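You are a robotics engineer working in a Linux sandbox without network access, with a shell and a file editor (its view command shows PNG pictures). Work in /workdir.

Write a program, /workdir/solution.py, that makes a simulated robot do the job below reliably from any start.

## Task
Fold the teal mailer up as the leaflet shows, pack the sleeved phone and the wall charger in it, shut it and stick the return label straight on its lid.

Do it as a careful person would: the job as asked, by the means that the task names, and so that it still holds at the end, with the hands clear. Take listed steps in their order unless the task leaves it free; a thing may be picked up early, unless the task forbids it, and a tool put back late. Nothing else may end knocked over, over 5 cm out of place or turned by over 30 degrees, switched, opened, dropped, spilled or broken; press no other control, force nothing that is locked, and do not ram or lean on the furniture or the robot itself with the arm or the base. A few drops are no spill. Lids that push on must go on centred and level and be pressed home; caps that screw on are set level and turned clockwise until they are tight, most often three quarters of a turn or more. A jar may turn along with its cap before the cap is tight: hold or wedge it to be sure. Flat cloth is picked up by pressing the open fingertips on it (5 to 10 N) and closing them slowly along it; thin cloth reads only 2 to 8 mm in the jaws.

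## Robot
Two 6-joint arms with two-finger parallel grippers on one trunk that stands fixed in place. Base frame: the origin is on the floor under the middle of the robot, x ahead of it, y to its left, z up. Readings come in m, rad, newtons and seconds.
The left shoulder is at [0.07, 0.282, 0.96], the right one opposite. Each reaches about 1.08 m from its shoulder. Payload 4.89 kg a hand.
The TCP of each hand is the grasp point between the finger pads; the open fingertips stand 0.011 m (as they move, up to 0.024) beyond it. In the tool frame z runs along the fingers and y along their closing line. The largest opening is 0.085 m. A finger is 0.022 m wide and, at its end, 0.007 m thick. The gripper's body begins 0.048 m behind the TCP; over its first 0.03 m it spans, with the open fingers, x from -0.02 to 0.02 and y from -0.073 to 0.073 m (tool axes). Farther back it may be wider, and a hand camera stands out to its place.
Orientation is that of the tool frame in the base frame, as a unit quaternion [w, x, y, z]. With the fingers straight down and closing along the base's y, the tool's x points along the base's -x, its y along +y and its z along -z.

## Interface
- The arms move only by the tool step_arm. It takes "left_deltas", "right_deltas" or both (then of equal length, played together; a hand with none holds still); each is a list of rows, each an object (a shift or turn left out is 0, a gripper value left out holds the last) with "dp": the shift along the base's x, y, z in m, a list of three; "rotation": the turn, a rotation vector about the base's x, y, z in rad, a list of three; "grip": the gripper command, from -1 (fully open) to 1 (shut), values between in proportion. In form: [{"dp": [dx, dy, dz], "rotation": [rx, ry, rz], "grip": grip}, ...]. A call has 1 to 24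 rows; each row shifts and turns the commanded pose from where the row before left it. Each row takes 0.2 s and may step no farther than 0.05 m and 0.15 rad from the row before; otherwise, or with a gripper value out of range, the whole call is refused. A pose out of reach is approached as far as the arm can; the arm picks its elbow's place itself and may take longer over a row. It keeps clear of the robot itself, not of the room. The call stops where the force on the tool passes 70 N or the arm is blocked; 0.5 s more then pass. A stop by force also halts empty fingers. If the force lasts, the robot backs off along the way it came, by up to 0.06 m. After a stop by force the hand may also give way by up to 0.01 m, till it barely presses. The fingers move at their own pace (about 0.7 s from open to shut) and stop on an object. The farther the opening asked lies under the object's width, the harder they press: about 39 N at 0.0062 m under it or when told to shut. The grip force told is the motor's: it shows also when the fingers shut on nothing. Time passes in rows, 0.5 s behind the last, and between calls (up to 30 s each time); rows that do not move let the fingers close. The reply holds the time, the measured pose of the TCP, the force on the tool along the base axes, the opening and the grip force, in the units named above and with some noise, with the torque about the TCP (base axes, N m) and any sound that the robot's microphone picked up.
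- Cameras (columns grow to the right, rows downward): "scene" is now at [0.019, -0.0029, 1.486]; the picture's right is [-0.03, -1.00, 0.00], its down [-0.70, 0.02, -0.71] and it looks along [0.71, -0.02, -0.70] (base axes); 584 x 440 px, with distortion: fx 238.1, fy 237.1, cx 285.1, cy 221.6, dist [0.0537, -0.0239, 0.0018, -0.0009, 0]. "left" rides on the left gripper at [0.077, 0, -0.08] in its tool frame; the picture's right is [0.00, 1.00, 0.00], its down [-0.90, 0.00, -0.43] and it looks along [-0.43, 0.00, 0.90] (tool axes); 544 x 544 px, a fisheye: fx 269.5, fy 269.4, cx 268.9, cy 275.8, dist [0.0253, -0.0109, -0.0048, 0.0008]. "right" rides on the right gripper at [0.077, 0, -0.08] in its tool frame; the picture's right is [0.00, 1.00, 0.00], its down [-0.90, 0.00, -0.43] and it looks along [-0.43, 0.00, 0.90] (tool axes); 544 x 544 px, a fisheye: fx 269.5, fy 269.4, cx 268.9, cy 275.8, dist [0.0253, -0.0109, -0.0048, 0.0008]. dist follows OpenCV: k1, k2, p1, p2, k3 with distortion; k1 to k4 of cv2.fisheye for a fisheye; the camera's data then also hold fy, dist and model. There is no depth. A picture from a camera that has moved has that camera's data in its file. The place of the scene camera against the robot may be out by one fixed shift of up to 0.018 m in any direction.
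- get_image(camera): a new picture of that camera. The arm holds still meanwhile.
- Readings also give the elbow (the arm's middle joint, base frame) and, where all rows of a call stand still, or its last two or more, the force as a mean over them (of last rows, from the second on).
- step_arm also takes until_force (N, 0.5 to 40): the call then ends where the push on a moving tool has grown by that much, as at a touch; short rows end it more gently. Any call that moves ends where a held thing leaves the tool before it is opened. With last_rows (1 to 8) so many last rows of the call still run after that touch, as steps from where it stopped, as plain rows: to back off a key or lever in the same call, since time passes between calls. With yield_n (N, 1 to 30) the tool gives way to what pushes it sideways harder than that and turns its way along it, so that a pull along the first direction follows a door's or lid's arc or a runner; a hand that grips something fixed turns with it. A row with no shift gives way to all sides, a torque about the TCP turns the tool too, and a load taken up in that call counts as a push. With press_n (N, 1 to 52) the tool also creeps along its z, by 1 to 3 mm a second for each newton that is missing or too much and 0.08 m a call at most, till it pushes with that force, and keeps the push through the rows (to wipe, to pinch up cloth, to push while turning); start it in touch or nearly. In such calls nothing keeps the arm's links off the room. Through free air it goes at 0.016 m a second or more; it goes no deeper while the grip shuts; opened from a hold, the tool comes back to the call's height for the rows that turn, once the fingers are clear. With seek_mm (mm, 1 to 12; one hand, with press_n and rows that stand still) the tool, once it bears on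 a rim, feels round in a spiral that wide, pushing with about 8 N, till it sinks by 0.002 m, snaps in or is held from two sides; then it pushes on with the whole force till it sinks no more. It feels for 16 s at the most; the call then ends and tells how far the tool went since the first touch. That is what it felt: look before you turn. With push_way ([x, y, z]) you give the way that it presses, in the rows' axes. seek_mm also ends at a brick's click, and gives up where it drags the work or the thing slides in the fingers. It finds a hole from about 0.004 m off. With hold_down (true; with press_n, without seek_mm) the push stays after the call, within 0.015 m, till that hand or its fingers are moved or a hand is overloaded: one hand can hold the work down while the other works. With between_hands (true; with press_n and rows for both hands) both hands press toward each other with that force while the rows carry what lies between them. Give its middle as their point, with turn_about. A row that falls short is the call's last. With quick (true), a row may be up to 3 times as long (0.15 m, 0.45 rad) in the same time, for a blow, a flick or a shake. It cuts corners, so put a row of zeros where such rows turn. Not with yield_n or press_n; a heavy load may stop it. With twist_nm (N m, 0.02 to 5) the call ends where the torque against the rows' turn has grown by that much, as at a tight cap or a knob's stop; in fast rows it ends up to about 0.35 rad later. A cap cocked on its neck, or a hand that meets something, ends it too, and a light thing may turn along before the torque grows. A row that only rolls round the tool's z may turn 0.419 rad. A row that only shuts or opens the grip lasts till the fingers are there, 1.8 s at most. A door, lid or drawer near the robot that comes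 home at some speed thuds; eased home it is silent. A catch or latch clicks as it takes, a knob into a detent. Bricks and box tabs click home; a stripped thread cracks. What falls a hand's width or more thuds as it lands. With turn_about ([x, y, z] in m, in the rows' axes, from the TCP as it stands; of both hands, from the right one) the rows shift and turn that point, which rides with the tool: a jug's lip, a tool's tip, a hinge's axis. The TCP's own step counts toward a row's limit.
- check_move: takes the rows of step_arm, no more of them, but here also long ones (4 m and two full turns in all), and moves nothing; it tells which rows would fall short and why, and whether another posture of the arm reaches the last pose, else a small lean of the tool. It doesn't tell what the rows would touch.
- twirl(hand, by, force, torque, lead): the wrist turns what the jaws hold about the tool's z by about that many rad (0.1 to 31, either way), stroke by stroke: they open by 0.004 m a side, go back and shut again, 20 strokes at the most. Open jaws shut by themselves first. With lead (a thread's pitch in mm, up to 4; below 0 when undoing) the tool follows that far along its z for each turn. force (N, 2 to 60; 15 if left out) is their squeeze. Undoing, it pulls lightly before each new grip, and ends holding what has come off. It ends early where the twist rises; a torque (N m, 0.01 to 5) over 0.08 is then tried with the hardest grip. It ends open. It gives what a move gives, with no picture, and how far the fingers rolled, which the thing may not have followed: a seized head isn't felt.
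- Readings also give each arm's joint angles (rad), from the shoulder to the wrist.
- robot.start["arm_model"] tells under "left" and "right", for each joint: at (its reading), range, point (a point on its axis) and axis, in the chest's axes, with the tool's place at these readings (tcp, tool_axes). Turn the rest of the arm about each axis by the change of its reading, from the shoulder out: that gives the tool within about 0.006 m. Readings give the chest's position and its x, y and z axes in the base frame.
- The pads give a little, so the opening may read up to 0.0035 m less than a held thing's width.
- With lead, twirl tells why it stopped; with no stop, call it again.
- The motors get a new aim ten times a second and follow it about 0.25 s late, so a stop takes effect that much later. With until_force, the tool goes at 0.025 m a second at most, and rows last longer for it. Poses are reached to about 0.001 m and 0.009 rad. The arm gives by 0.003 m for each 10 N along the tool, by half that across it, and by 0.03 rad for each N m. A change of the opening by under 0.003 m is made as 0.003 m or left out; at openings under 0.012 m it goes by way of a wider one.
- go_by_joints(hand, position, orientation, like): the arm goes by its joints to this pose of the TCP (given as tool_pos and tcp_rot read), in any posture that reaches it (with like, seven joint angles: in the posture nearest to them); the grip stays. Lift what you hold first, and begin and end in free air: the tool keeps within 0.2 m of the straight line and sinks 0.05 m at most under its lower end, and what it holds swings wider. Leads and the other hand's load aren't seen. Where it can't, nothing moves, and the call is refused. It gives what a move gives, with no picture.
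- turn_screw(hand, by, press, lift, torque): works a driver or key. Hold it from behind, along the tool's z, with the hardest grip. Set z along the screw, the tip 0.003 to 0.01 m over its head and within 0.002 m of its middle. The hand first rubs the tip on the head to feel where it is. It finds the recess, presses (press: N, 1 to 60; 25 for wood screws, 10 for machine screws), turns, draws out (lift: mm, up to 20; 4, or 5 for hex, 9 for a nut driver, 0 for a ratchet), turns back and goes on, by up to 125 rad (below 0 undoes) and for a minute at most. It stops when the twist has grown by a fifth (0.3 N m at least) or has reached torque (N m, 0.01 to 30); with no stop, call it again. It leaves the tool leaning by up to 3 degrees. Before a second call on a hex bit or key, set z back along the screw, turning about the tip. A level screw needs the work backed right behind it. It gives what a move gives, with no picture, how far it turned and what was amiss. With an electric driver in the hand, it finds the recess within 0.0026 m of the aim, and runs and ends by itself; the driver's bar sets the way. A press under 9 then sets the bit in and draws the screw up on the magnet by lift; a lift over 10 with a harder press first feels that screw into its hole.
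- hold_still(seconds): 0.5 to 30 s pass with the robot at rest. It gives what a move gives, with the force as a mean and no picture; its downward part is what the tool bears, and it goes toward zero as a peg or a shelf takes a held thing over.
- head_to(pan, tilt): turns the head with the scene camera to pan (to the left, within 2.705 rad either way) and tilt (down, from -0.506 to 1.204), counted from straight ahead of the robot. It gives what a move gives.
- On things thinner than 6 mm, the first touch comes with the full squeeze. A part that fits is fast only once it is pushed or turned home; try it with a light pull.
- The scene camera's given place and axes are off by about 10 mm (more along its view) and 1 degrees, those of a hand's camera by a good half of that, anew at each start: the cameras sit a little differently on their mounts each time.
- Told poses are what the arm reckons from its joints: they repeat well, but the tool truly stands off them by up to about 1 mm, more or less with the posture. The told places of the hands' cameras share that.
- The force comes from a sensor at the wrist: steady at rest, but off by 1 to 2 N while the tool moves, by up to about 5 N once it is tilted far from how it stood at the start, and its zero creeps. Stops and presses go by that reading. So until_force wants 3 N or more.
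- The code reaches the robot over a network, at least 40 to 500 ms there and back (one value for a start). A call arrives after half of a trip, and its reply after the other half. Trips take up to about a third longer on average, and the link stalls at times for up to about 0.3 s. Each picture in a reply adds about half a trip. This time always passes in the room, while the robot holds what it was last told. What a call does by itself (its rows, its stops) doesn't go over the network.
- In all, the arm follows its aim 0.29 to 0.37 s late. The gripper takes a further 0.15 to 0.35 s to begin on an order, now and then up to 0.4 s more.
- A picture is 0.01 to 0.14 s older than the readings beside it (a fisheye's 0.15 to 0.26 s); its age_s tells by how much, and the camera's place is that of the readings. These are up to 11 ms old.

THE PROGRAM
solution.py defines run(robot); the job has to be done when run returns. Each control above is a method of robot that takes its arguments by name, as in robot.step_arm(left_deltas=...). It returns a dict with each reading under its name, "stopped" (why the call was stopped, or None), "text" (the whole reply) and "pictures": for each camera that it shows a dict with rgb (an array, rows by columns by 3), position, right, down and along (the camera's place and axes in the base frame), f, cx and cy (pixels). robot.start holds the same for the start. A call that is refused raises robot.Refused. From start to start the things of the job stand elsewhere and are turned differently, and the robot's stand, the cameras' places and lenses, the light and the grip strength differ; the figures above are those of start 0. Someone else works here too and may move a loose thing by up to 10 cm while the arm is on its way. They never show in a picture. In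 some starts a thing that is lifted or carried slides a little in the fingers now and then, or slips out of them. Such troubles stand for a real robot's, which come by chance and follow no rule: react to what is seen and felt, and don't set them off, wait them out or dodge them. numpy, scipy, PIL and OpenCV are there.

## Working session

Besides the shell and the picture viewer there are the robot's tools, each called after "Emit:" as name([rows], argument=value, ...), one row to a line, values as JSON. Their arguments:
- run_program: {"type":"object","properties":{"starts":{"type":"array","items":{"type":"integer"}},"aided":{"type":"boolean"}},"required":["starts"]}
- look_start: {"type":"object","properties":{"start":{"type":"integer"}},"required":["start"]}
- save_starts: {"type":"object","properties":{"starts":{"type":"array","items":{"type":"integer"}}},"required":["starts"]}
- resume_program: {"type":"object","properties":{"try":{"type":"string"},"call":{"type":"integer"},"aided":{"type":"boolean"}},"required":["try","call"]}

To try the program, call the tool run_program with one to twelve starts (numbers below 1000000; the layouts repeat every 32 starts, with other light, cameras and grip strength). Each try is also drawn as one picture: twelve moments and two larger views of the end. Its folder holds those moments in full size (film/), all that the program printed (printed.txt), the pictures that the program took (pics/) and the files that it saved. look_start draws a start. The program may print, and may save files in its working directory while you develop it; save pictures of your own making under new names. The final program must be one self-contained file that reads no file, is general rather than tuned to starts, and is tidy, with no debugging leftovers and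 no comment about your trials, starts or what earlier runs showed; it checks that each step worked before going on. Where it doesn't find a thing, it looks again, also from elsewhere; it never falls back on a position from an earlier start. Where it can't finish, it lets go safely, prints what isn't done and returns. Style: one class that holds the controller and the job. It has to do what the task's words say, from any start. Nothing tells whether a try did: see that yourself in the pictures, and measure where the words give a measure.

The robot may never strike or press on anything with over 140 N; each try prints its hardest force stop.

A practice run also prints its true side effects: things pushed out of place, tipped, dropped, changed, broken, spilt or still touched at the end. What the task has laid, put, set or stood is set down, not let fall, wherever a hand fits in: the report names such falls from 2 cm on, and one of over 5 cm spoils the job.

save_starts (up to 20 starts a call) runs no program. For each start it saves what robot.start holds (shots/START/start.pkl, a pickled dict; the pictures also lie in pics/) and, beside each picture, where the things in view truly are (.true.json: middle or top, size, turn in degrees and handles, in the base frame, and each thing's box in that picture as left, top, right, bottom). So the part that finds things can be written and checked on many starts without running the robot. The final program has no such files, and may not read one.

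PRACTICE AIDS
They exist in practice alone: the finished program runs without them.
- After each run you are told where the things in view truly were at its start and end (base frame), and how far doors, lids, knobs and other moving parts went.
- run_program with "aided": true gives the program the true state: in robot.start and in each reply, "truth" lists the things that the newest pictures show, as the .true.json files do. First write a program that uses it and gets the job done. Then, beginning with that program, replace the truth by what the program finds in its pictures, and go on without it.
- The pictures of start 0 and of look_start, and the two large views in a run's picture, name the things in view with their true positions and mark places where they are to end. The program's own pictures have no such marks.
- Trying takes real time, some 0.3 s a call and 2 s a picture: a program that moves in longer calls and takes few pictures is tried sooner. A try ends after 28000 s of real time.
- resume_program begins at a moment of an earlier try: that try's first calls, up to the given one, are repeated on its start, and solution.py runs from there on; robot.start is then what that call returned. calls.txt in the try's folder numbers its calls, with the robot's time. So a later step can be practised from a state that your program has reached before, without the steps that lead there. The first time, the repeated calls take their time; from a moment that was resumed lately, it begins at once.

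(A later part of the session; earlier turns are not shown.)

Emit:
run_program(starts=[1,2,4,7,11,12,15,20], aided=true)

```text
start 1: the program ran to its end; ended at 468 s after 223 calls; force stops 0; side effects: rp label is still touched; picture: runs/043_start1/film.png
truly, at the start (base frame, m): teal mailer middle [0.751, -0.172, 0.741], turned -53.0 degrees; sleeved phone middle [0.76, 0.109, 0.748], turned 169.0 degrees; teal mailer inside top [0.755, -0.17, 0.743], turned -53.0 degrees; wall charger middle [0.877, 0.192, 0.751], turned -4.0 degrees; return label middle [0.887, 0.109, 0.793], turned -124.0 degrees; teal mailer front wall middle [0.686, -0.22, 0.741], turned to 0.0 degrees (shut 90.0, open 0.0); teal mailer left front ear middle [0.623, -0.133, 0.741], turned to -0.0 degrees (shut 90.0, open 0.0); orange silicone pad middle [0.707, 0.323, 0.753], turned -90.0 degrees; teal mailer right front ear middle [0.751, -0.306, 0.741], turned to -0.0 degrees (shut 90.0, open 0.0); teal mailer left outer wall middle [0.681, -0.078, 0.741], turned to -0.0 degrees (shut 90.0, open 0.0); teal mailer left wall top middle [0.662, -0.052, 0.741], turned to 0.0 degrees (shut 90.0, open 0.0); brass thumb nut middle [0.717, 0.424, 0.748], turned -90.0 degrees; teal mailer left inner wall middle [0.643, -0.026, 0.741], turned to 0.0 degrees (shut 90.0, open 0.0); teal mailer right outer wall middle [0.821, -0.266, 0.741], turned to -0.0 degrees (shut 90.0, open 0.0); pressure plate middle [0.795, 0.323, 0.755], turned -90.0 degrees; brass thumb nut middle [0.717, 0.478, 0.748], turned -90.0 degrees
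truly, at the end (base frame, m): teal mailer middle [0.694, -0.209, 0.741], turned -108.0 degrees; sleeved phone middle [0.693, -0.203, 0.751], turned 73.0 degrees; teal mailer inside top [0.698, -0.21, 0.743], turned -108.0 degrees; wall charger middle [0.694, -0.202, 0.771], turned -107.0 degrees; return label middle [0.714, -0.05, 0.969], turned -28.0 degrees; teal mailer right lid wing middle [0.741, -0.303, 0.851], turned to 95.7 degrees (shut 90.0, open 0.0); teal mailer tuck flap middle [0.822, -0.251, 0.895], turned to 22.0 degrees (shut 90.0, open 0.0); teal mailer lid middle [0.778, -0.237, 0.836], turned to -44.3 degrees (shut 90.0, open 0.0); teal mailer right wall top middle [0.667, -0.29, 0.799], turned to 93.4 degrees (shut 90.0, open 0.0); teal mailer left lid wing middle [0.788, -0.162, 0.851], turned to 98.3 degrees (shut 90.0, open 0.0); teal mailer left wall top middle [0.721, -0.128, 0.799], turned to 92.8 degrees (shut 90.0, open 0.0); teal mailer right outer wall middle [0.666, -0.293, 0.771], turned to 89.5 degrees (shut 90.0, open 0.0); teal mailer right inner wall middle [0.668, -0.286, 0.771], turned to 85.9 degrees (shut 90.0, open 0.0); teal mailer back wall middle [0.744, -0.225, 0.771], turned to 89.6 degrees (shut 90.0, open 0.0); teal mailer left front ear middle [0.693, -0.119, 0.769], turned to 89.4 degrees (shut 90.0, open 0.0); teal mailer left outer wall middle [0.722, -0.125, 0.771], turned to 89.5 degrees (shut 90.0, open 0.0)
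truly, parts that move: teal mailer front wall turns from 90 (shut) to 0 (open) degrees: 0 at the start, -0.7 to 160.2 on the way, 89.5 at the end; teal mailer left front ear turns from 90 (shut) to 0 (open) degrees: -0 at the start, -75.2 to 157.9 on the way, 89.4 at the end; teal mailer right front ear turns from 90 (shut) to 0 (open) degrees: -0 at the start, -75.2 to 161.8 on the way, 89.4 at the end; teal mailer left outer wall turns from 90 (shut) to 0 (open) degrees: -0 at the start, -0 to 90.4 on the way, 89.5 at the end; teal mailer left wall top turns from 90 (shut) to 0 (open) degrees: 0 at the start, -0.2 to 99.3 on the way, 92.8 at the end; teal mailer left inner wall turns from 90 (shut) to 0 (open) degrees: 0 at the start, 0 to 109.4 on the way, 86.5 at the end; teal mailer right outer wall turns from 90 (shut) to 0 (open) degrees: -0 at the start, -0 to 92.4 on the way, 89.5 at the end; teal mailer left back ear turns from 90 (shut) to 0 (open) degrees: 0 at the start, -38.4 to 158.1 on the way, 89.4 at the end

start 2: the program ran to its end; ended at 417 s after 221 calls; force stops 0; side effects: rp label is still touched; picture: runs/043_start2/film.png
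truly, at the start (base frame, m): teal mailer middle [0.666, -0.273, 0.741], turned -97.0 degrees; sleeved phone middle [0.918, 0.081, 0.748], turned -174.0 degrees; teal mailer inside top [0.67, -0.274, 0.743], turned -97.0 degrees; wall charger middle [0.864, -0.115, 0.751], turned -73.0 degrees; return label middle [0.833, -0.007, 0.793], turned -101.0 degrees; orange silicone pad middle [0.657, 0.223, 0.753], turned -90.0 degrees; pressure plate middle [0.745, 0.223, 0.755], turned -90.0 degrees; grey press parts mat middle [0.761, 0.223, 0.745], turned -90.0 degrees; brass thumb nut middle [0.667, 0.324, 0.748], turned -90.0 degrees; red clamp bar middle [0.825, 0.223, 0.755], turned -90.0 degrees; teal mailer right outer wall middle [0.652, -0.39, 0.741], turned to -0.0 degrees (shut 90.0, open 0.0); teal mailer right back ear middle [0.733, -0.39, 0.741], turned to 0.0 degrees (shut 90.0, open 0.0); brass thumb nut middle [0.667, 0.378, 0.748], turned -90.0 degrees; teal mailer right wall top middle [0.649, -0.422, 0.741], turned to 0.0 degrees (shut 90.0, open 0.0); teal mailer right inner wall middle [0.645, -0.454, 0.741], turned to 0.0 degrees (shut 90.0, open 0.0); teal mailer back wall middle [0.747, -0.283, 0.741], turned to -0.0 degrees (shut 90.0, open 0.0)
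truly, at the end (base frame, m): teal mailer middle [0.629, -0.287, 0.741], turned -103.0 degrees; sleeved phone middle [0.629, -0.282, 0.751], turned 78.0 degrees; teal mailer inside top [0.633, -0.288, 0.743], turned -103.0 degrees; wall charger middle [0.653, -0.277, 0.771], turned -102.0 degrees; return label middle [0.648, -0.149, 0.967], turned -25.0 degrees; teal mailer right lid wing middle [0.681, -0.376, 0.852], turned to 95.0 degrees (shut 90.0, open 0.0); teal mailer tuck flap middle [0.753, -0.315, 0.901], turned to 21.1 degrees (shut 90.0, open 0.0); teal mailer lid middle [0.712, -0.306, 0.838], turned to -40.2 degrees (shut 90.0, open 0.0); teal mailer right wall top middle [0.61, -0.37, 0.799], turned to 93.4 degrees (shut 90.0, open 0.0); teal mailer left lid wing middle [0.713, -0.23, 0.852], turned to 97.4 degrees (shut 90.0, open 0.0); teal mailer left wall top middle [0.647, -0.204, 0.799], turned to 92.1 degrees (shut 90.0, open 0.0); teal mailer right outer wall middle [0.609, -0.374, 0.771], turned to 89.5 degrees (shut 90.0, open 0.0); teal mailer right inner wall middle [0.611, -0.367, 0.771], turned to 85.9 degrees (shut 90.0, open 0.0); teal mailer left front ear middle [0.618, -0.198, 0.769], turned to 89.4 degrees (shut 90.0, open 0.0); teal mailer left outer wall middle [0.648, -0.201, 0.771], turned to 89.5 degrees (shut 90.0, open 0.0); teal mailer left inner wall middle [0.646, -0.208, 0.771], turned to 87.2 degrees (shut 90.0, open 0.0)
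truly, parts that move: teal mailer right outer wall turns from 90 (shut) to 0 (open) degrees: -0 at the start, -0 to 92.6 on the way, 89.5 at the end; teal mailer right back ear turns from 90 (shut) to 0 (open) degrees: 0 at the start, -42.8 to 154.8 on the way, 89.4 at the end; teal mailer right wall top turns from 90 (shut) to 0 (open) degrees: 0 at the start, 0 to 95 on the way, 93.4 at the end; teal mailer right inner wall turns from 90 (shut) to 0 (open) degrees: 0 at the start, 0 to 110.1 on the way, 85.9 at the end; teal mailer back wall turns from 90 (shut) to 0 (open) degrees: -0 at the start, -0.4 to 154.4 on the way, 89.8 at the end; teal mailer right front ear turns from 90 (shut) to 0 (open) degrees: -0 at the start, -74.9 to 161.9 on the way, 89.4 at the end; teal mailer left inner wall turns from 90 (shut) to 0 (open) degrees: 0 at the start, 0 to 109.3 on the way, 87.2 at the end; teal mailer left wall top turns from 90 (shut) to 0 (open) degrees: 0 at the start, -0.2 to 99.4 on the way, 92.1 at the end

start 4: the program ran to its end; ended at 504 s after 230 calls; force stops 0; side effects: rp label is still touched; picture: runs/043_start4/film.png
truly, at the start (base frame, m): teal mailer middle [0.791, -0.126, 0.741], turned 36.0 degrees; sleeved phone middle [0.74, 0.23, 0.748], turned 22.0 degrees; teal mailer inside top [0.788, -0.123, 0.743], turned 36.0 degrees; wall charger middle [0.869, 0.108, 0.751], turned 152.0 degrees; return label middle [0.873, 0.246, 0.793], turned -110.0 degrees; teal mailer left back ear middle [0.656, -0.126, 0.741], turned to 0.0 degrees (shut 90.0, open 0.0); teal mailer left lid wing middle [0.616, -0.054, 0.741], turned to 0.0 degrees (shut 90.0, open 0.0); teal mailer left inner wall middle [0.644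, -0.234, 0.741], turned to 0.0 degrees (shut 90.0, open 0.0); teal mailer left wall top middle [0.67, -0.215, 0.741], turned to 0.0 degrees (shut 90.0, open 0.0); teal mailer left outer wall middle [0.696, -0.196, 0.741], turned to -0.0 degrees (shut 90.0, open 0.0); orange silicone pad middle [0.657, 0.423, 0.753], turned -90.0 degrees; pressure plate middle [0.745, 0.423, 0.755], turned -90.0 degrees; teal mailer lid middle [0.695, 0.004, 0.741], turned to -0.0 degrees (shut 90.0, open 0.0); teal mailer back wall middle [0.742, -0.06, 0.741], turned to -0.0 degrees (shut 90.0, open 0.0); grey press parts mat middle [0.761, 0.423, 0.745], turned -90.0 degrees; teal mailer left front ear middle [0.751, -0.255, 0.741], turned to -0.0 degrees (shut 90.0, open 0.0)
truly, at the end (base frame, m): teal mailer middle [0.646, -0.17, 0.741], turned -108.0 degrees; sleeved phone middle [0.648, -0.165, 0.751], turned -107.0 degrees; teal mailer inside top [0.65, -0.171, 0.743], turned -108.0 degrees; wall charger middle [0.647, -0.163, 0.771], turned 163.0 degrees; return label middle [0.672, -0.024, 0.967], turned -32.0 degrees; teal mailer right lid wing middle [0.696, -0.265, 0.849], turned to 95.0 degrees (shut 90.0, open 0.0); teal mailer tuck flap middle [0.786, -0.216, 0.884], turned to 0.1 degrees (shut 90.0, open 0.0); teal mailer lid middle [0.733, -0.198, 0.833], turned to -47.9 degrees (shut 90.0, open 0.0); teal mailer right wall top middle [0.619, -0.25, 0.799], turned to 93.8 degrees (shut 90.0, open 0.0); teal mailer left lid wing middle [0.743, -0.124, 0.849], turned to 98.5 degrees (shut 90.0, open 0.0); teal mailer left wall top middle [0.673, -0.089, 0.799], turned to 93.0 degrees (shut 90.0, open 0.0); teal mailer right outer wall middle [0.618, -0.254, 0.771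], turned to 89.5 degrees (shut 90.0, open 0.0); teal mailer right inner wall middle [0.621, -0.247, 0.771], turned to 85.4 degrees (shut 90.0, open 0.0); teal mailer left front ear middle [0.645, -0.079, 0.769], turned to 89.4 degrees (shut 90.0, open 0.0); teal mailer left outer wall middle [0.674, -0.086, 0.771], turned to 89.5 degrees (shut 90.0, open 0.0); teal mailer back wall middle [0.696, -0.186, 0.771], turned to 89.7 degrees (shut 90.0, open 0.0)
truly, parts that move: teal mailer left back ear turns from 90 (shut) to 0 (open) degrees: 0 at the start, -40.4 to 155.6 on the way, 89.4 at the end; teal mailer left lid wing turns from 90 (shut) to 0 (open) degrees: 0 at the start, 0 to 172 on the way, 98.5 at the end; teal mailer left inner wall turns from 90 (shut) to 0 (open) degrees: 0 at the start, 0 to 108.1 on the way, 86.3 at the end; teal mailer left wall top turns from 90 (shut) to 0 (open) degrees: 0 at the start, -0.3 to 99.3 on the way, 93 at the end; teal mailer left outer wall turns from 90 (shut) to 0 (open) degrees: -0 at the start, -0.1 to 90.4 on the way, 89.5 at the end; teal mailer lid turns from 90 (shut) to 0 (open) degrees: -0 at the start, -86.6 to 4.8 on the way, -47.9 at the end; teal mailer back wall turns from 90 (shut) to 0 (open) degrees: -0 at the start, -0.4 to 153.6 on the way, 89.7 at the end; teal mailer left front ear turns from 90 (shut) to 0 (open) degrees: -0 at the start, -75.1 to 161 on the way, 89.4 at the end

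start 7: the program ran to its end; ended at 468 s after 231 calls; force stops 0; side effects: rp label is still touched; picture: runs/043_start7/film.png
truly, at the start (base frame, m): teal mailer middle [0.72, -0.083, 0.741], turned -95.0 degrees; sleeved phone middle [0.701, 0.245, 0.748], turned 107.0 degrees; teal mailer inside top [0.724, -0.084, 0.743], turned -95.0 degrees; wall charger middle [0.94, 0.275, 0.751], turned -149.0 degrees; return label middle [0.879, 0.191, 0.793], turned -103.0 degrees; teal mailer right inner wall middle [0.704, -0.264, 0.741], turned to 0.0 degrees (shut 90.0, open 0.0); teal mailer right wall top middle [0.707, -0.233, 0.741], turned to 0.0 degrees (shut 90.0, open 0.0); teal mailer right outer wall middle [0.709, -0.2, 0.741], turned to -0.0 degrees (shut 90.0, open 0.0); teal mailer right front ear middle [0.63, -0.184, 0.741], turned to -0.0 degrees (shut 90.0, open 0.0); teal mailer right back ear middle [0.79, -0.198, 0.741], turned to 0.0 degrees (shut 90.0, open 0.0); orange silicone pad middle [0.657, 0.423, 0.753], turned -90.0 degrees; pressure plate middle [0.745, 0.423, 0.755], turned -90.0 degrees; brass thumb nut middle [0.667, 0.524, 0.748], turned -90.0 degrees; grey press parts mat middle [0.761, 0.423, 0.745], turned -90.0 degrees; teal mailer right lid wing middle [0.872, -0.195, 0.741], turned to 0.0 degrees (shut 90.0, open 0.0); teal mailer front wall middle [0.639, -0.076, 0.741], turned to 0.0 degrees (shut 90.0, open 0.0)
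truly, at the end (base frame, m): teal mailer middle [0.646, -0.167, 0.741], turned -110.0 degrees; sleeved phone middle [0.646, -0.162, 0.751], turned 73.0 degrees; teal mailer inside top [0.65, -0.168, 0.743], turned -110.0 degrees; wall charger middle [0.647, -0.161, 0.771], turned 162.0 degrees; return label middle [0.672, -0.017, 0.971], turned -25.0 degrees; teal mailer right lid wing middle [0.69, -0.263, 0.851], turned to 92.5 degrees (shut 90.0, open 0.0); teal mailer tuck flap middle [0.772, -0.212, 0.896], turned to 20.8 degrees (shut 90.0, open 0.0); teal mailer lid middle [0.729, -0.196, 0.836], turned to -43.9 degrees (shut 90.0, open 0.0); teal mailer right wall top middle [0.617, -0.247, 0.799], turned to 93.4 degrees (shut 90.0, open 0.0); teal mailer left lid wing middle [0.74, -0.122, 0.851], turned to 98.4 degrees (shut 90.0, open 0.0); teal mailer left wall top middle [0.674, -0.086, 0.799], turned to 92.7 degrees (shut 90.0, open 0.0); teal mailer right outer wall middle [0.616, -0.25, 0.771], turned to 89.5 degrees (shut 90.0, open 0.0); teal mailer right inner wall middle [0.619, -0.243, 0.771], turned to 85.9 degrees (shut 90.0, open 0.0); teal mailer back wall middle [0.696, -0.184, 0.771], turned to 89.6 degrees (shut 90.0, open 0.0); teal mailer left front ear middle [0.646, -0.077, 0.769], turned to 89.4 degrees (shut 90.0, open 0.0); teal mailer left outer wall middle [0.676, -0.083, 0.771], turned to 89.5 degrees (shut 90.0, open 0.0)
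truly, parts that move: teal mailer right inner wall turns from 90 (shut) to 0 (open) degrees: 0 at the start, 0 to 109.7 on the way, 85.9 at the end; teal mailer right wall top turns from 90 (shut) to 0 (open) degrees: 0 at the start, 0 to 94.7 on the way, 93.4 at the end; teal mailer right outer wall turns from 90 (shut) to 0 (open) degrees: -0 at the start, -0 to 92.2 on the way, 89.5 at the end; teal mailer right front ear turns from 90 (shut) to 0 (open) degrees: -0 at the start, -76.5 to 162.9 on the way, 89.4 at the end; teal mailer right back ear turns from 90 (shut) to 0 (open) degrees: 0 at the start, -43.7 to 154.3 on the way, 89.4 at the end; teal mailer right lid wing turns from 90 (shut) to 0 (open) degrees: 0 at the start, 0 to 172 on the way, 92.5 at the end; teal mailer front wall turns from 90 (shut) to 0 (open) degrees: 0 at the start, -0.6 to 160.6 on the way, 89.4 at the end; teal mailer left wall top turns from 90 (shut) to 0 (open) degrees: 0 at the start, -0.3 to 99.3 on the way, 92.7 at the end

start 11: the program ran to its end; ended at 460 s after 238 calls; force stops 0; side effects: rp label is still touched; picture: runs/043_start11/film.png
truly, at the start (base frame, m): teal mailer middle [0.8, -0.21, 0.741], turned 43.0 degrees; sleeved phone middle [0.742, 0.06, 0.748], turned -107.0 degrees; teal mailer inside top [0.798, -0.207, 0.743], turned 43.0 degrees; wall charger middle [1.011, 0.003, 0.751], turned -74.0 degrees; return label middle [0.865, 0.062, 0.793], turned -61.0 degrees; orange silicone pad middle [0.707, 0.273, 0.753], turned -90.0 degrees; teal mailer left inner wall middle [0.668, -0.334, 0.741], turned to 0.0 degrees (shut 90.0, open 0.0); teal mailer left wall top middle [0.691, -0.312, 0.741], turned to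 0.0 degrees (shut 90.0, open 0.0); teal mailer left back ear middle [0.667, -0.225, 0.741], turned to 0.0 degrees (shut 90.0, open 0.0); teal mailer tuck flap middle [0.638, -0.037, 0.741], turned to -0.0 degrees (shut 90.0, open 0.0); teal mailer left lid wing middle [0.618, -0.159, 0.741], turned to 0.0 degrees (shut 90.0, open 0.0); teal mailer left outer wall middle [0.715, -0.29, 0.741], turned to -0.0 degrees (shut 90.0, open 0.0); pressure plate middle [0.795, 0.273, 0.755], turned -90.0 degrees; brass thumb nut middle [0.717, 0.374, 0.748], turned -90.0 degrees; teal mailer right lid wing middle [0.761, -0.025, 0.741], turned to 0.0 degrees (shut 90.0, open 0.0); grey press parts mat middle [0.811, 0.273, 0.745], turned -90.0 degrees
truly, at the end (base frame, m): teal mailer middle [0.704, -0.226, 0.741], turned -106.0 degrees; sleeved phone middle [0.702, -0.224, 0.751], turned 76.0 degrees; teal mailer inside top [0.707, -0.228, 0.743], turned -106.0 degrees; wall charger middle [1.011, 0.003, 0.751], turned -74.0 degrees; return label middle [0.722, -0.084, 0.97], turned -29.0 degrees; teal mailer right lid wing middle [0.755, -0.319, 0.85], turned to 95.6 degrees (shut 90.0, open 0.0); teal mailer tuck flap middle [0.842, -0.266, 0.888], turned to 0.1 degrees (shut 90.0, open 0.0); teal mailer lid middle [0.79, -0.251, 0.835], turned to -45.2 degrees (shut 90.0, open 0.0); teal mailer right wall top middle [0.68, -0.308, 0.799], turned to 93.5 degrees (shut 90.0, open 0.0); teal mailer left lid wing middle [0.796, -0.176, 0.85], turned to 98.2 degrees (shut 90.0, open 0.0); teal mailer left wall top middle [0.727, -0.145, 0.799], turned to 93.1 degrees (shut 90.0, open 0.0); teal mailer right outer wall middle [0.679, -0.312, 0.771], turned to 89.5 degrees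 (shut 90.0, open 0.0); teal mailer right inner wall middle [0.681, -0.305, 0.771], turned to 85.8 degrees (shut 90.0, open 0.0); teal mailer left front ear middle [0.698, -0.136, 0.769], turned to 89.4 degrees (shut 90.0, open 0.0); teal mailer left outer wall middle [0.728, -0.141, 0.771], turned to 89.5 degrees (shut 90.0, open 0.0); teal mailer left inner wall middle [0.726, -0.148, 0.771], turned to 86.2 degrees (shut 90.0, open 0.0)
truly, parts that move: teal mailer left inner wall turns from 90 (shut) to 0 (open) degrees: 0 at the start, 0 to 109.3 on the way, 86.2 at the end; teal mailer left wall top turns from 90 (shut) to 0 (open) degrees: 0 at the start, -0.2 to 99.4 on the way, 93.1 at the end; teal mailer left back ear turns from 90 (shut) to 0 (open) degrees: 0 at the start, -43.1 to 156.7 on the way, 89.4 at the end; teal mailer tuck flap turns from 90 (shut) to 0 (open) degrees: -0 at the start, -0 to 0.3 on the way, 0.1 at the end; teal mailer left lid wing turns from 90 (shut) to 0 (open) degrees: 0 at the start, 0 to 172 on the way, 98.2 at the end; teal mailer left outer wall turns from 90 (shut) to 0 (open) degrees: -0 at the start, -0 to 90.4 on the way, 89.5 at the end; teal mailer right lid wing turns from 90 (shut) to 0 (open) degrees: 0 at the start, 0 to 172 on the way, 95.6 at the end; teal mailer left front ear turns from 90 (shut) to 0 (open) degrees: -0 at the start, -75.4 to 156.3 on the way, 89.4 at the end

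start 12: the program ran to its end; ended at 477 s after 224 calls; force stops 0; side effects: rp label is still touched; picture: runs/043_start12/film.png
truly, at the start (base frame, m): teal mailer middle [0.785, -0.129, 0.741], turned -107.0 degrees; sleeved phone middle [0.754, 0.195, 0.748], turned 70.0 degrees; teal mailer inside top [0.789, -0.13, 0.743], turned -107.0 degrees; wall charger middle [0.876, 0.13, 0.751], turned -40.0 degrees; return label middle [0.913, 0.03, 0.793], turned -129.0 degrees; teal mailer right front ear middle [0.677, -0.209, 0.741], turned to -0.0 degrees (shut 90.0, open 0.0); orange silicone pad middle [0.707, 0.373, 0.753], turned -90.0 degrees; teal mailer right inner wall middle [0.732, -0.303, 0.741], turned to 0.0 degrees (shut 90.0, open 0.0); teal mailer left front ear middle [0.74, -0.003, 0.741], turned to -0.0 degrees (shut 90.0, open 0.0); teal mailer right wall top middle [0.741, -0.273, 0.741], turned to 0.0 degrees (shut 90.0, open 0.0); teal mailer right outer wall middle [0.751, -0.242, 0.741], turned to -0.0 degrees (shut 90.0, open 0.0); teal mailer front wall middle [0.707, -0.105, 0.741], turned to 0.0 degrees (shut 90.0, open 0.0); pressure plate middle [0.795, 0.373, 0.755], turned -90.0 degrees; teal mailer left inner wall middle [0.838, 0.044, 0.741], turned to 0.0 degrees (shut 90.0, open 0.0); teal mailer left wall top middle [0.829, 0.014, 0.741], turned to 0.0 degrees (shut 90.0, open 0.0); grey press parts mat middle [0.811, 0.373, 0.745], turned -90.0 degrees
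truly, at the end (base frame, m): teal mailer middle [0.643, -0.113, 0.741], turned -78.0 degrees; sleeved phone middle [0.646, -0.112, 0.751], turned -78.0 degrees; teal mailer inside top [0.647, -0.112, 0.743], turned -78.0 degrees; wall charger middle [0.912, 0.071, 0.758], turned -1.0 degrees; return label middle [0.643, -0.008, 0.978], turned -20.0 degrees; teal mailer right lid wing middle [0.753, -0.167, 0.832], turned to 95.9 degrees (shut 90.0, open 0.0); teal mailer left lid wing middle [0.724, -0.023, 0.832], turned to 103.6 degrees (shut 90.0, open 0.0); teal mailer right wall top middle [0.66, -0.196, 0.799], turned to 93.5 degrees (shut 90.0, open 0.0); teal mailer left wall top middle [0.626, -0.029, 0.799], turned to 92.7 degrees (shut 90.0, open 0.0); teal mailer right outer wall middle [0.661, -0.2, 0.771], turned to 89.5 degrees (shut 90.0, open 0.0); teal mailer left outer wall middle [0.625, -0.026, 0.771], turned to 89.5 degrees (shut 90.0, open 0.0); teal mailer right inner wall middle [0.659, -0.193, 0.771], turned to 85.8 degrees (shut 90.0, open 0.0); teal mailer left inner wall middle [0.627, -0.033, 0.771], turned to 86.6 degrees (shut 90.0, open 0.0); teal mailer right front ear middle [0.631, -0.202, 0.769], turned to 89.5 degrees (shut 90.0, open 0.0); teal mailer left front ear middle [0.597, -0.036, 0.769], turned to 89.5 degrees (shut 90.0, open 0.0); teal mailer lid middle [0.743, -0.093, 0.812], turned to -76.7 degrees (shut 90.0, open 0.0)
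truly, parts that move: teal mailer right front ear turns from 90 (shut) to 0 (open) degrees: -0 at the start, -74.8 to 159 on the way, 89.5 at the end; teal mailer right inner wall turns from 90 (shut) to 0 (open) degrees: 0 at the start, 0 to 110.3 on the way, 85.8 at the end; teal mailer left front ear turns from 90 (shut) to 0 (open) degrees: -0 at the start, -74.8 to 160.2 on the way, 89.5 at the end; teal mailer right wall top turns from 90 (shut) to 0 (open) degrees: 0 at the start, 0 to 94.9 on the way, 93.5 at the end; teal mailer right outer wall turns from 90 (shut) to 0 (open) degrees: -0 at the start, -0 to 91.7 on the way, 89.5 at the end; teal mailer front wall turns from 90 (shut) to 0 (open) degrees: 0 at the start, -0.8 to 160 on the way, 89.5 at the end; teal mailer left inner wall turns from 90 (shut) to 0 (open) degrees: 0 at the start, 0 to 109.6 on the way, 86.6 at the end; teal mailer left wall top turns from 90 (shut) to 0 (open) degrees: 0 at the start, -0.2 to 99.3 on the way, 92.7 at the end

start 15: the program ran to its end; ended at 454 s after 244 calls; force stops 0; side effects: rp box on the floor; rp charger on the floor; rp label is still touched; picture: runs/043_start15/film.png
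truly, at the start (base frame, m): teal mailer middle [0.889, -0.292, 0.741], turned 62.0 degrees; sleeved phone middle [0.807, 0.095, 0.748], turned 100.0 degrees; teal mailer inside top [0.885, -0.29, 0.743], turned 62.0 degrees; wall charger middle [0.954, 0.2, 0.751], turned -15.0 degrees; return label middle [0.926, 0.067, 0.793], turned -98.0 degrees; teal mailer left lid wing middle [0.7, -0.301, 0.741], turned to 0.0 degrees (shut 90.0, open 0.0); teal mailer left back ear middle [0.767, -0.349, 0.741], turned to 0.0 degrees (shut 90.0, open 0.0); teal mailer left inner wall middle [0.803, -0.451, 0.741], turned to 0.0 degrees (shut 90.0, open 0.0); teal mailer left wall top middle [0.818, -0.424, 0.741], turned to 0.0 degrees (shut 90.0, open 0.0); teal mailer left outer wall middle [0.833, -0.395, 0.741], turned to -0.0 degrees (shut 90.0, open 0.0); teal mailer lid middle [0.747, -0.215, 0.741], turned to -0.0 degrees (shut 90.0, open 0.0); teal mailer back wall middle [0.817, -0.253, 0.741], turned to -0.0 degrees (shut 90.0, open 0.0); teal mailer tuck flap middle [0.68, -0.179, 0.741], turned to -0.0 degrees (shut 90.0, open 0.0); teal mailer left front ear middle [0.908, -0.425, 0.741], turned to -0.0 degrees (shut 90.0, open 0.0); orange silicone pad middle [0.807, 0.323, 0.753], turned -90.0 degrees; teal mailer right lid wing middle [0.793, -0.128, 0.741], turned to 0.0 degrees (shut 90.0, open 0.0)
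truly, at the end (base frame, m): teal mailer middle [0.705, -0.227, 0.001], turned 174.0 degrees; sleeved phone middle [0.717, -0.232, 0.011], turned -28.0 degrees; teal mailer inside top [0.705, -0.231, 0.003], turned 174.0 degrees; wall charger middle [0.484, -0.162, 0.018], turned 169.0 degrees; return label middle [0.791, -0.013, 0.971], turned -34.0 degrees; steel label block middle [0.943, 0.064, 0.766], turned -98.0 degrees; orange silicone pad middle [0.807, 0.323, 0.753], turned -90.0 degrees; pressure plate middle [0.895, 0.323, 0.755], turned -90.0 degrees; grey press parts mat middle [0.911, 0.323, 0.745], turned -90.0 degrees; red clamp bar middle [0.975, 0.323, 0.755], turned -90.0 degrees
truly, parts that move: teal mailer left lid wing turns from 90 (shut) to 0 (open) degrees: 0 at the start, 0 to 172 on the way, 82.1 at the end; teal mailer left back ear turns from 90 (shut) to 0 (open) degrees: 0 at the start, -38.4 to 154.8 on the way, 89.4 at the end; teal mailer left inner wall turns from 90 (shut) to 0 (open) degrees: 0 at the start, 0 to 109.4 on the way, 85.5 at the end; teal mailer left wall top turns from 90 (shut) to 0 (open) degrees: 0 at the start, -0.2 to 99.4 on the way, 93.8 at the end; teal mailer left outer wall turns from 90 (shut) to 0 (open) degrees: -0 at the start, -0 to 90.5 on the way, 89.5 at the end; teal mailer lid turns from 90 (shut) to 0 (open) degrees: -0 at the start, -86.5 to 4.7 on the way, -45.2 at the end; teal mailer back wall turns from 90 (shut) to 0 (open) degrees: -0 at the start, -0.4 to 152.8 on the way, 89.3 at the end; teal mailer tuck flap turns from 90 (shut) to 0 (open) degrees: -0 at the start, -0 to 78.1 on the way, 59.3 at the end

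start 20: the program ran to its end; ended at 473 s after 223 calls; force stops 0; side effects: rp box on the floor; rp phone on the floor; rp charger on the floor; rp label is still touched; picture: runs/043_start20/film.png
truly, at the start (base frame, m): teal mailer middle [0.769, -0.251, 0.741], turned -98.0 degrees; sleeved phone middle [0.815, 0.067, 0.748], turned -31.0 degrees; teal mailer inside top [0.773, -0.251, 0.743], turned -98.0 degrees; wall charger middle [0.989, 0.163, 0.751], turned -1.0 degrees; return label middle [0.971, 0.078, 0.793], turned -99.0 degrees; teal mailer right front ear middle [0.675, -0.347, 0.741], turned to -0.0 degrees (shut 90.0, open 0.0); orange silicone pad middle [0.757, 0.273, 0.753], turned -90.0 degrees; teal mailer front wall middle [0.689, -0.24, 0.741], turned to -0.0 degrees (shut 90.0, open 0.0); brass thumb nut middle [0.767, 0.374, 0.748], turned -90.0 degrees; pressure plate middle [0.845, 0.273, 0.755], turned -90.0 degrees; brass thumb nut middle [0.767, 0.428, 0.748], turned -90.0 degrees; teal mailer right outer wall middle [0.753, -0.367, 0.741], turned to -0.0 degrees (shut 90.0, open 0.0); teal mailer right wall top middle [0.749, -0.399, 0.741], turned to 0.0 degrees (shut 90.0, open 0.0); teal mailer right inner wall middle [0.745, -0.431, 0.741], turned to 0.0 degrees (shut 90.0, open 0.0); grey press parts mat middle [0.861, 0.273, 0.745], turned -90.0 degrees; teal mailer left front ear middle [0.705, -0.133, 0.741], turned to -0.0 degrees (shut 90.0, open 0.0)
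truly, at the end (base frame, m): teal mailer middle [0.551, -0.216, 0.09], turned 163.0 degrees; sleeved phone middle [0.362, -0.183, 0.008], turned 12.0 degrees; wall charger middle [0.465, -0.11, 0.011], turned 145.0 degrees; return label middle [0.771, -0.037, 0.967], turned -33.0 degrees; steel label block middle [0.987, 0.075, 0.766], turned -99.0 degrees; orange silicone pad middle [0.757, 0.273, 0.753], turned -90.0 degrees; pressure plate middle [0.845, 0.273, 0.755], turned -90.0 degrees; grey press parts mat middle [0.861, 0.273, 0.745], turned -90.0 degrees; red clamp bar middle [0.925, 0.273, 0.755], turned -90.0 degrees; red clamp bar middle [0.979, 0.273, 0.755], turned -90.0 degrees; brass thumb nut middle [0.767, 0.374, 0.748], turned -90.0 degrees
truly, parts that move: teal mailer right front ear turns from 90 (shut) to 0 (open) degrees: -0 at the start, -76.4 to 158.8 on the way, 89.4 at the end; teal mailer front wall turns from 90 (shut) to 0 (open) degrees: -0 at the start, -0.5 to 160.5 on the way, 89.6 at the end; teal mailer right outer wall turns from 90 (shut) to 0 (open) degrees: -0 at the start, -0 to 92.5 on the way, 89.5 at the end; teal mailer right wall top turns from 90 (shut) to 0 (open) degrees: 0 at the start, 0 to 94.2 on the way, 92.8 at the end; teal mailer right inner wall turns from 90 (shut) to 0 (open) degrees: 0 at the start, 0 to 109.7 on the way, 86.5 at the end; teal mailer left front ear turns from 90 (shut) to 0 (open) degrees: -0 at the start, -76.4 to 158.5 on the way, 89.5 at the end; teal mailer left inner wall turns from 90 (shut) to 0 (open) degrees: 0 at the start, 0 to 109.1 on the way, 85.6 at the end; teal mailer right back ear turns from 90 (shut) to 0 (open) degrees: 0 at the start, -36.8 to 156.6 on the way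, 89.4 at the end
```

```bash
cd /workdir
grep -n 'locked' runs/043_start1/log.txt | cut -c1-20; awk '/locked/{n++} n>=2' runs/043_start1/log.txt | cut -c1-175 | head -62
```

```text
50:210.6 #91 locked:
64:259.0 #112 locked
259.0 #112 locked: lT=93 box(-0 1 y0 t0) l(-85 -11 101)F(-0 0 -0)w0 r(20 5 6)F(1 -6 31)w0
262.5 #116 box: lFE=89 box(0 0 y0 t0) l(-132 13 251)F(2 -2 -1)w0 r(20 4 6)F(1 -6 31)w0
267.2 #117 behind:  box(0 0 y0 t0) l(-120 82 106)F(3 -0 -3)w0 r(20 5 6)F(0 -5 31)w0
275.1 #119 wing over: lW=172 rT=93 B=86 Lid=-82 box(0 0 y0 t0) l(-50 96 72)F(-0 -3 6)w0 r(20 5 6)F(1 -4 31)w0
280.1 #120 wing: lW=98 B=89 Lid=-43 box(0 0 y0 t0) l(-146 30 144)F(3 -1 -3)w0 r(20 5 6)F(1 -5 31)w0
283.8 #124 box:  box(0 0 y0 t0) l(-133 14 251)F(2 -1 -2)w0 r(132 15 250)F(0 -0 -0)w0
293.8 #127 forked: B=90 Lid=-49 Tuck=23 box(0 -2 y-1 t0) l(-21 4 6)F(-3 -9 23)w0 r(38 123 151)F(0 -0 0)w7
297.3 #128 flap over: Lid=-56 box(0 -2 y-1 t0) l(-21 4 6)F(-3 -8 24)w0 r(39 127 115)F(1 -1 -0)w7
300.5 #129 flap: rFE=90 Lid=-43 box(0 -2 y-1 t0) l(-21 4 6)F(-3 -7 23)w0 r(39 80 214)F(1 -0 -0)w24
303.5 #133 box: rBE=90 box(0 0 y0 t0) l(-21 6 6)F(-3 -8 23)w0 r(132 19 250)F(-0 -0 -1)w0
307.3 #134 behind:  box(0 0 y0 t0) l(-21 6 6)F(-2 -6 23)w0 r(119 111 71)F(-1 -1 0)w0
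314.2 #136 wing over: F=90 B=88 rW=172 Lid=-88 box(-0 1 y1 t0) l(-21 6 6)F(-3 -3 23)w0 r(49 96 70)F(0 -1 4)w0
318.2 #137 wing: B=89 rW=96 Lid=-49 box(-0 1 y1 t0) l(-21 6 6)F(-3 -3 22)w0 r(147 31 143)F(-0 -0 -1)w0
321.9 #139 drawn in: B=90 Lid=-45 box(1 51 y1 t0) l(-22 58 6)F(0 -6 13)w0 r(133 15 250)F(-0 -0 -1)w0
324.8 #143 box:  box(0 0 y0 t0) l(-135 -36 251)F(3 -0 -2)w0 r(131 -38 250)F(-0 -0 -1)w0
328.2 #146 things:  box(0 0 y0 t0) l(-295 -2 252)F(1 -1 -0)w0 r(131 -38 250)F(-0 -0 -0)w0
grip phone lean 14 [ 59.  108.    0.7]
333.6 #149 at phone:  box(0 0 y0 t0) l(-280 17 13)F(1 -0 1)w82 r(131 -38 250)F(0 -0 -1)w0
335.3 #150 gripped:  box(0 0 y0 t0) l(-279 18 7)F(0 -0 1)w59 r(131 -38 250)F(0 -0 -1)w0
337.1 #151 lifted:  box(0 0 y0 t0) phone(-273 46 117 y-100 t0) l(-281 4 115)F(1 -0 -2)w59 r(131 -38 250)F(0 0 -1)w0
343.8 #155 over the floor:  box(0 0 y0 t0) phone(3 -4 35 y179 t14) l(-39 -3 43)F(-1 -0 -1)w59 r(131 -38 250)F(0 -0 -1)w0
345.0 #156 down:  box(0 0 y0 t0) phone(3 -3 26 y-180 t14) l(-39 -2 34)F(1 -0 0)w59 r(131 -38 250)F(-0 0 -1)w0
346.6 #157 let go:  box(0 0 y0 t0) phone(1 -3 11 y-180 t0) l(-39 -3 35)F(-1 -1 -1)w64 r(131 -38 250)F(0 0 -1)w0
351.0 #158 packed:  box(0 0 y0 t0) l(-133 13 251)F(3 -1 -2)w0 r(131 -38 250)F(0 -0 -1)w0
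351.0 #161 box:  box(0 0 y0 t0) l(-133 13 251)F(3 -1 -2)w0 r(131 -38 250)F(0 -0 -1)w0
354.1 #164 things:  box(0 0 y0 t0) l(-301 114 292)F(0 0 0)w0 r(131 -38 250)F(-0 -0 -1)w0
grip charger lean 0 [64.  37.1  0.9]
359.8 #167 at charger:  box(0 0 y0 t0) l(-356 174 11)F(-0 0 0)w85 r(131 -38 250)F(-0 -0 -0)w0
361.2 #168 gripped:  box(0 0 y0 t0) l(-356 174 5)F(-0 0 1)w64 r(131 -38 250)F(0 -0 -1)w0
363.1 #169 lifted:  box(0 0 y0 t0) charg(-356 175 121 y87 t0) l(-357 174 115)F(-0 0 -1)w64 r(131 -38 250)F(0 -0 -0)w0
370.4 #173 over the floor:  box(0 0 y0 t0) charg(-1 -3 39 y0 t0) l(-1 -3 32)F(0 0 0)w64 r(131 -38 250)F(-0 -0 -1)w0
   >> stopped in row 2 (left hand): the force on the tool changed by as much as was asked; the commanded pose now lies on the row's line, as far along as the tool got
371.8 #174 down:  box(0 0 y0 t0) charg(-1 -3 31 y0 t0) l(-1 -2 24)F(1 0 0)w64 r(131 -38 250)F(-0 -0 -1)w0
373.2 #175 let go:  box(0 0 y0 t0) l(-1 -3 26)F(0 -0 0)w69 r(131 -38 250)F(-0 -0 -0)w0
378.4 #176 packed:  box(0 0 y0 t0) l(-130 14 251)F(2 -1 -2)w0 r(131 -38 250)F(-0 -0 -0)w0
378.4 #179 box:  box(0 0 y0 t0) l(-130 14 251)F(2 -1 -2)w0 r(131 -38 250)F(-0 -0 -0)w0
382.7 #180 behind: B=89 Lid=-64 Tuck=22 box(-1 2 y3 t0) phone(1 -1 11 y-177 t0) charg(-1 -0 31 y3 t0) l(-92 5 58)F(-1 -4 20)w0 r(-0 152 119)F(-0 -0 0)w0
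387.7 #181 lid down: rFE=89 Lid=-49 box(-1 2 y3 t0) l(-92 5 58)F(-0 -4 20)w0 r(0 -17 96)F(-0 -0 0)w0
389.6 #182 lid free:  box(-1 2 y3 t0) l(-92 5 58)F(-1 -4 20)w0 r(-0 34 186)F(-0 0 -0)w0
391.8 #186 box:  box(0 0 y0 t0) l(-91 8 58)F(-2 -4 21)w0 r(133 4 251)F(-0 0 -1)w0
397.0 #187 astride:  box(0 0 y0 t0) l(-91 8 58)F(0 -5 21)w0 r(-0 -27 116)F(0 -0 0)w51
400.1 #188 steered:  box(0 0 y0 t0) l(-91 8 58)F(0 -4 21)w0 r(0 -23 92)F(1 0 -0)w33
401.5 #189 entered:  box(0 0 y0 t0) l(-91 8 58)F(1 -4 20)w0 r(1 -28 76)F(1 -0 -1)w33
407.0 #190 shut:  box(0 0 y0 t0) l(-91 8 58)F(0 -4 21)w0 r(0 -50 48)F(0 0 0)w56
408.8 #191 let go:  box(0 0 y0 t0) l(-91 8 58)F(1 -3 21)w0 r(1 -50 128)F(1 0 -0)w56
413.1 #195 box:  box(0 0 y0 t0) l(-131 14 251)F(2 -1 -2)w0 r(132 14 251)F(-0 -0 -1)w0
416.3 #198 things: rBE=89 box(0 0 y0 t0) l(-291 129 291)F(1 -0 0)w0 r(132 14 251)F(-0 -0 -1)w0
423.1 #201 at label:  box(0 0 y0 t0) l(-278 174 54)F(1 -2 0)w32 r(132 13 251)F(0 -0 -0)w0
426.4 #203 pinched:  box(0 0 y0 t0) label(-261 200 60 y-36 t0) l(-278 175 60)F(4 2 1)w0 r(132 13 251)F(0 -0 -0)w0
429.9 #204 peeled:  box(0 0 y0 t0) label(-260 202 105 y-36 t37) l(-273 182 123)F(2 -2 -0)w0 r(132 13 251)F(0 -0 -0)w0
434.0 #207 over the lid: B=90 Lid=-44 box(49 -5 y-20 t0) phone(43 -5 11 y161 t0) charg(42 -4 31 y-19 t0) label(14 3 112 y-1 t36) l(20 -23 131)F(-0 -1 2)w0 r(132 13 251)F(0 -0 
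438.2 #208 laid: lBE=89 box(49 -5 y-20 t0) label(14 -2 55 y-1 t27) l(20 -30 69)F(0 -1 2)w0 r(132 13 251)F(0 -0 -0)w0
442.8 #210 pinned:  box(49 -5 y-20 t0) l(20 -30 69)F(-0 -1 2)w0 r(20 27 58)F(-0 -0 1)w0
448.1 #212 out:  box(49 -5 y-20 t0) label(16 -70 85 y-2 t39) l(20 -91 110)F(-0 -0 2)w14 r(20 27 58)F(-1 -0 1)w0
454.2 #214 dab:  box(49 -5 y-20 t0) label(-109 21 229 y60 t109) l(-132 14 251)F(3 -2 -2)w0 r(20 27 56)F(-0 -0 0)w30
458.1 #216 dab:  box(49 -5 y-20 t0) l(-132 14 251)F(3 -2 -2)w0 r(20 -1 54)F(0 -0 0)w30
462.2 #218 dab:  box(49 -5 y-20 t0) l(-132 14 251)F(3 -2 -2)w0 r(20 -29 53)F(0 -0 -0)w30
466.6 #220 done:  box(49 -5 y-20 t0) l(-132 14 251)F(3 -2 -2)w0 r(132 13 251)F(-1 -0 -1)w0
466.6 #223 box:  box(0 0 y0 t0) l(-176 -44 251)F(3 -1 -2)w0 r(72 45 251)F(-0 -0 -1)w0
```

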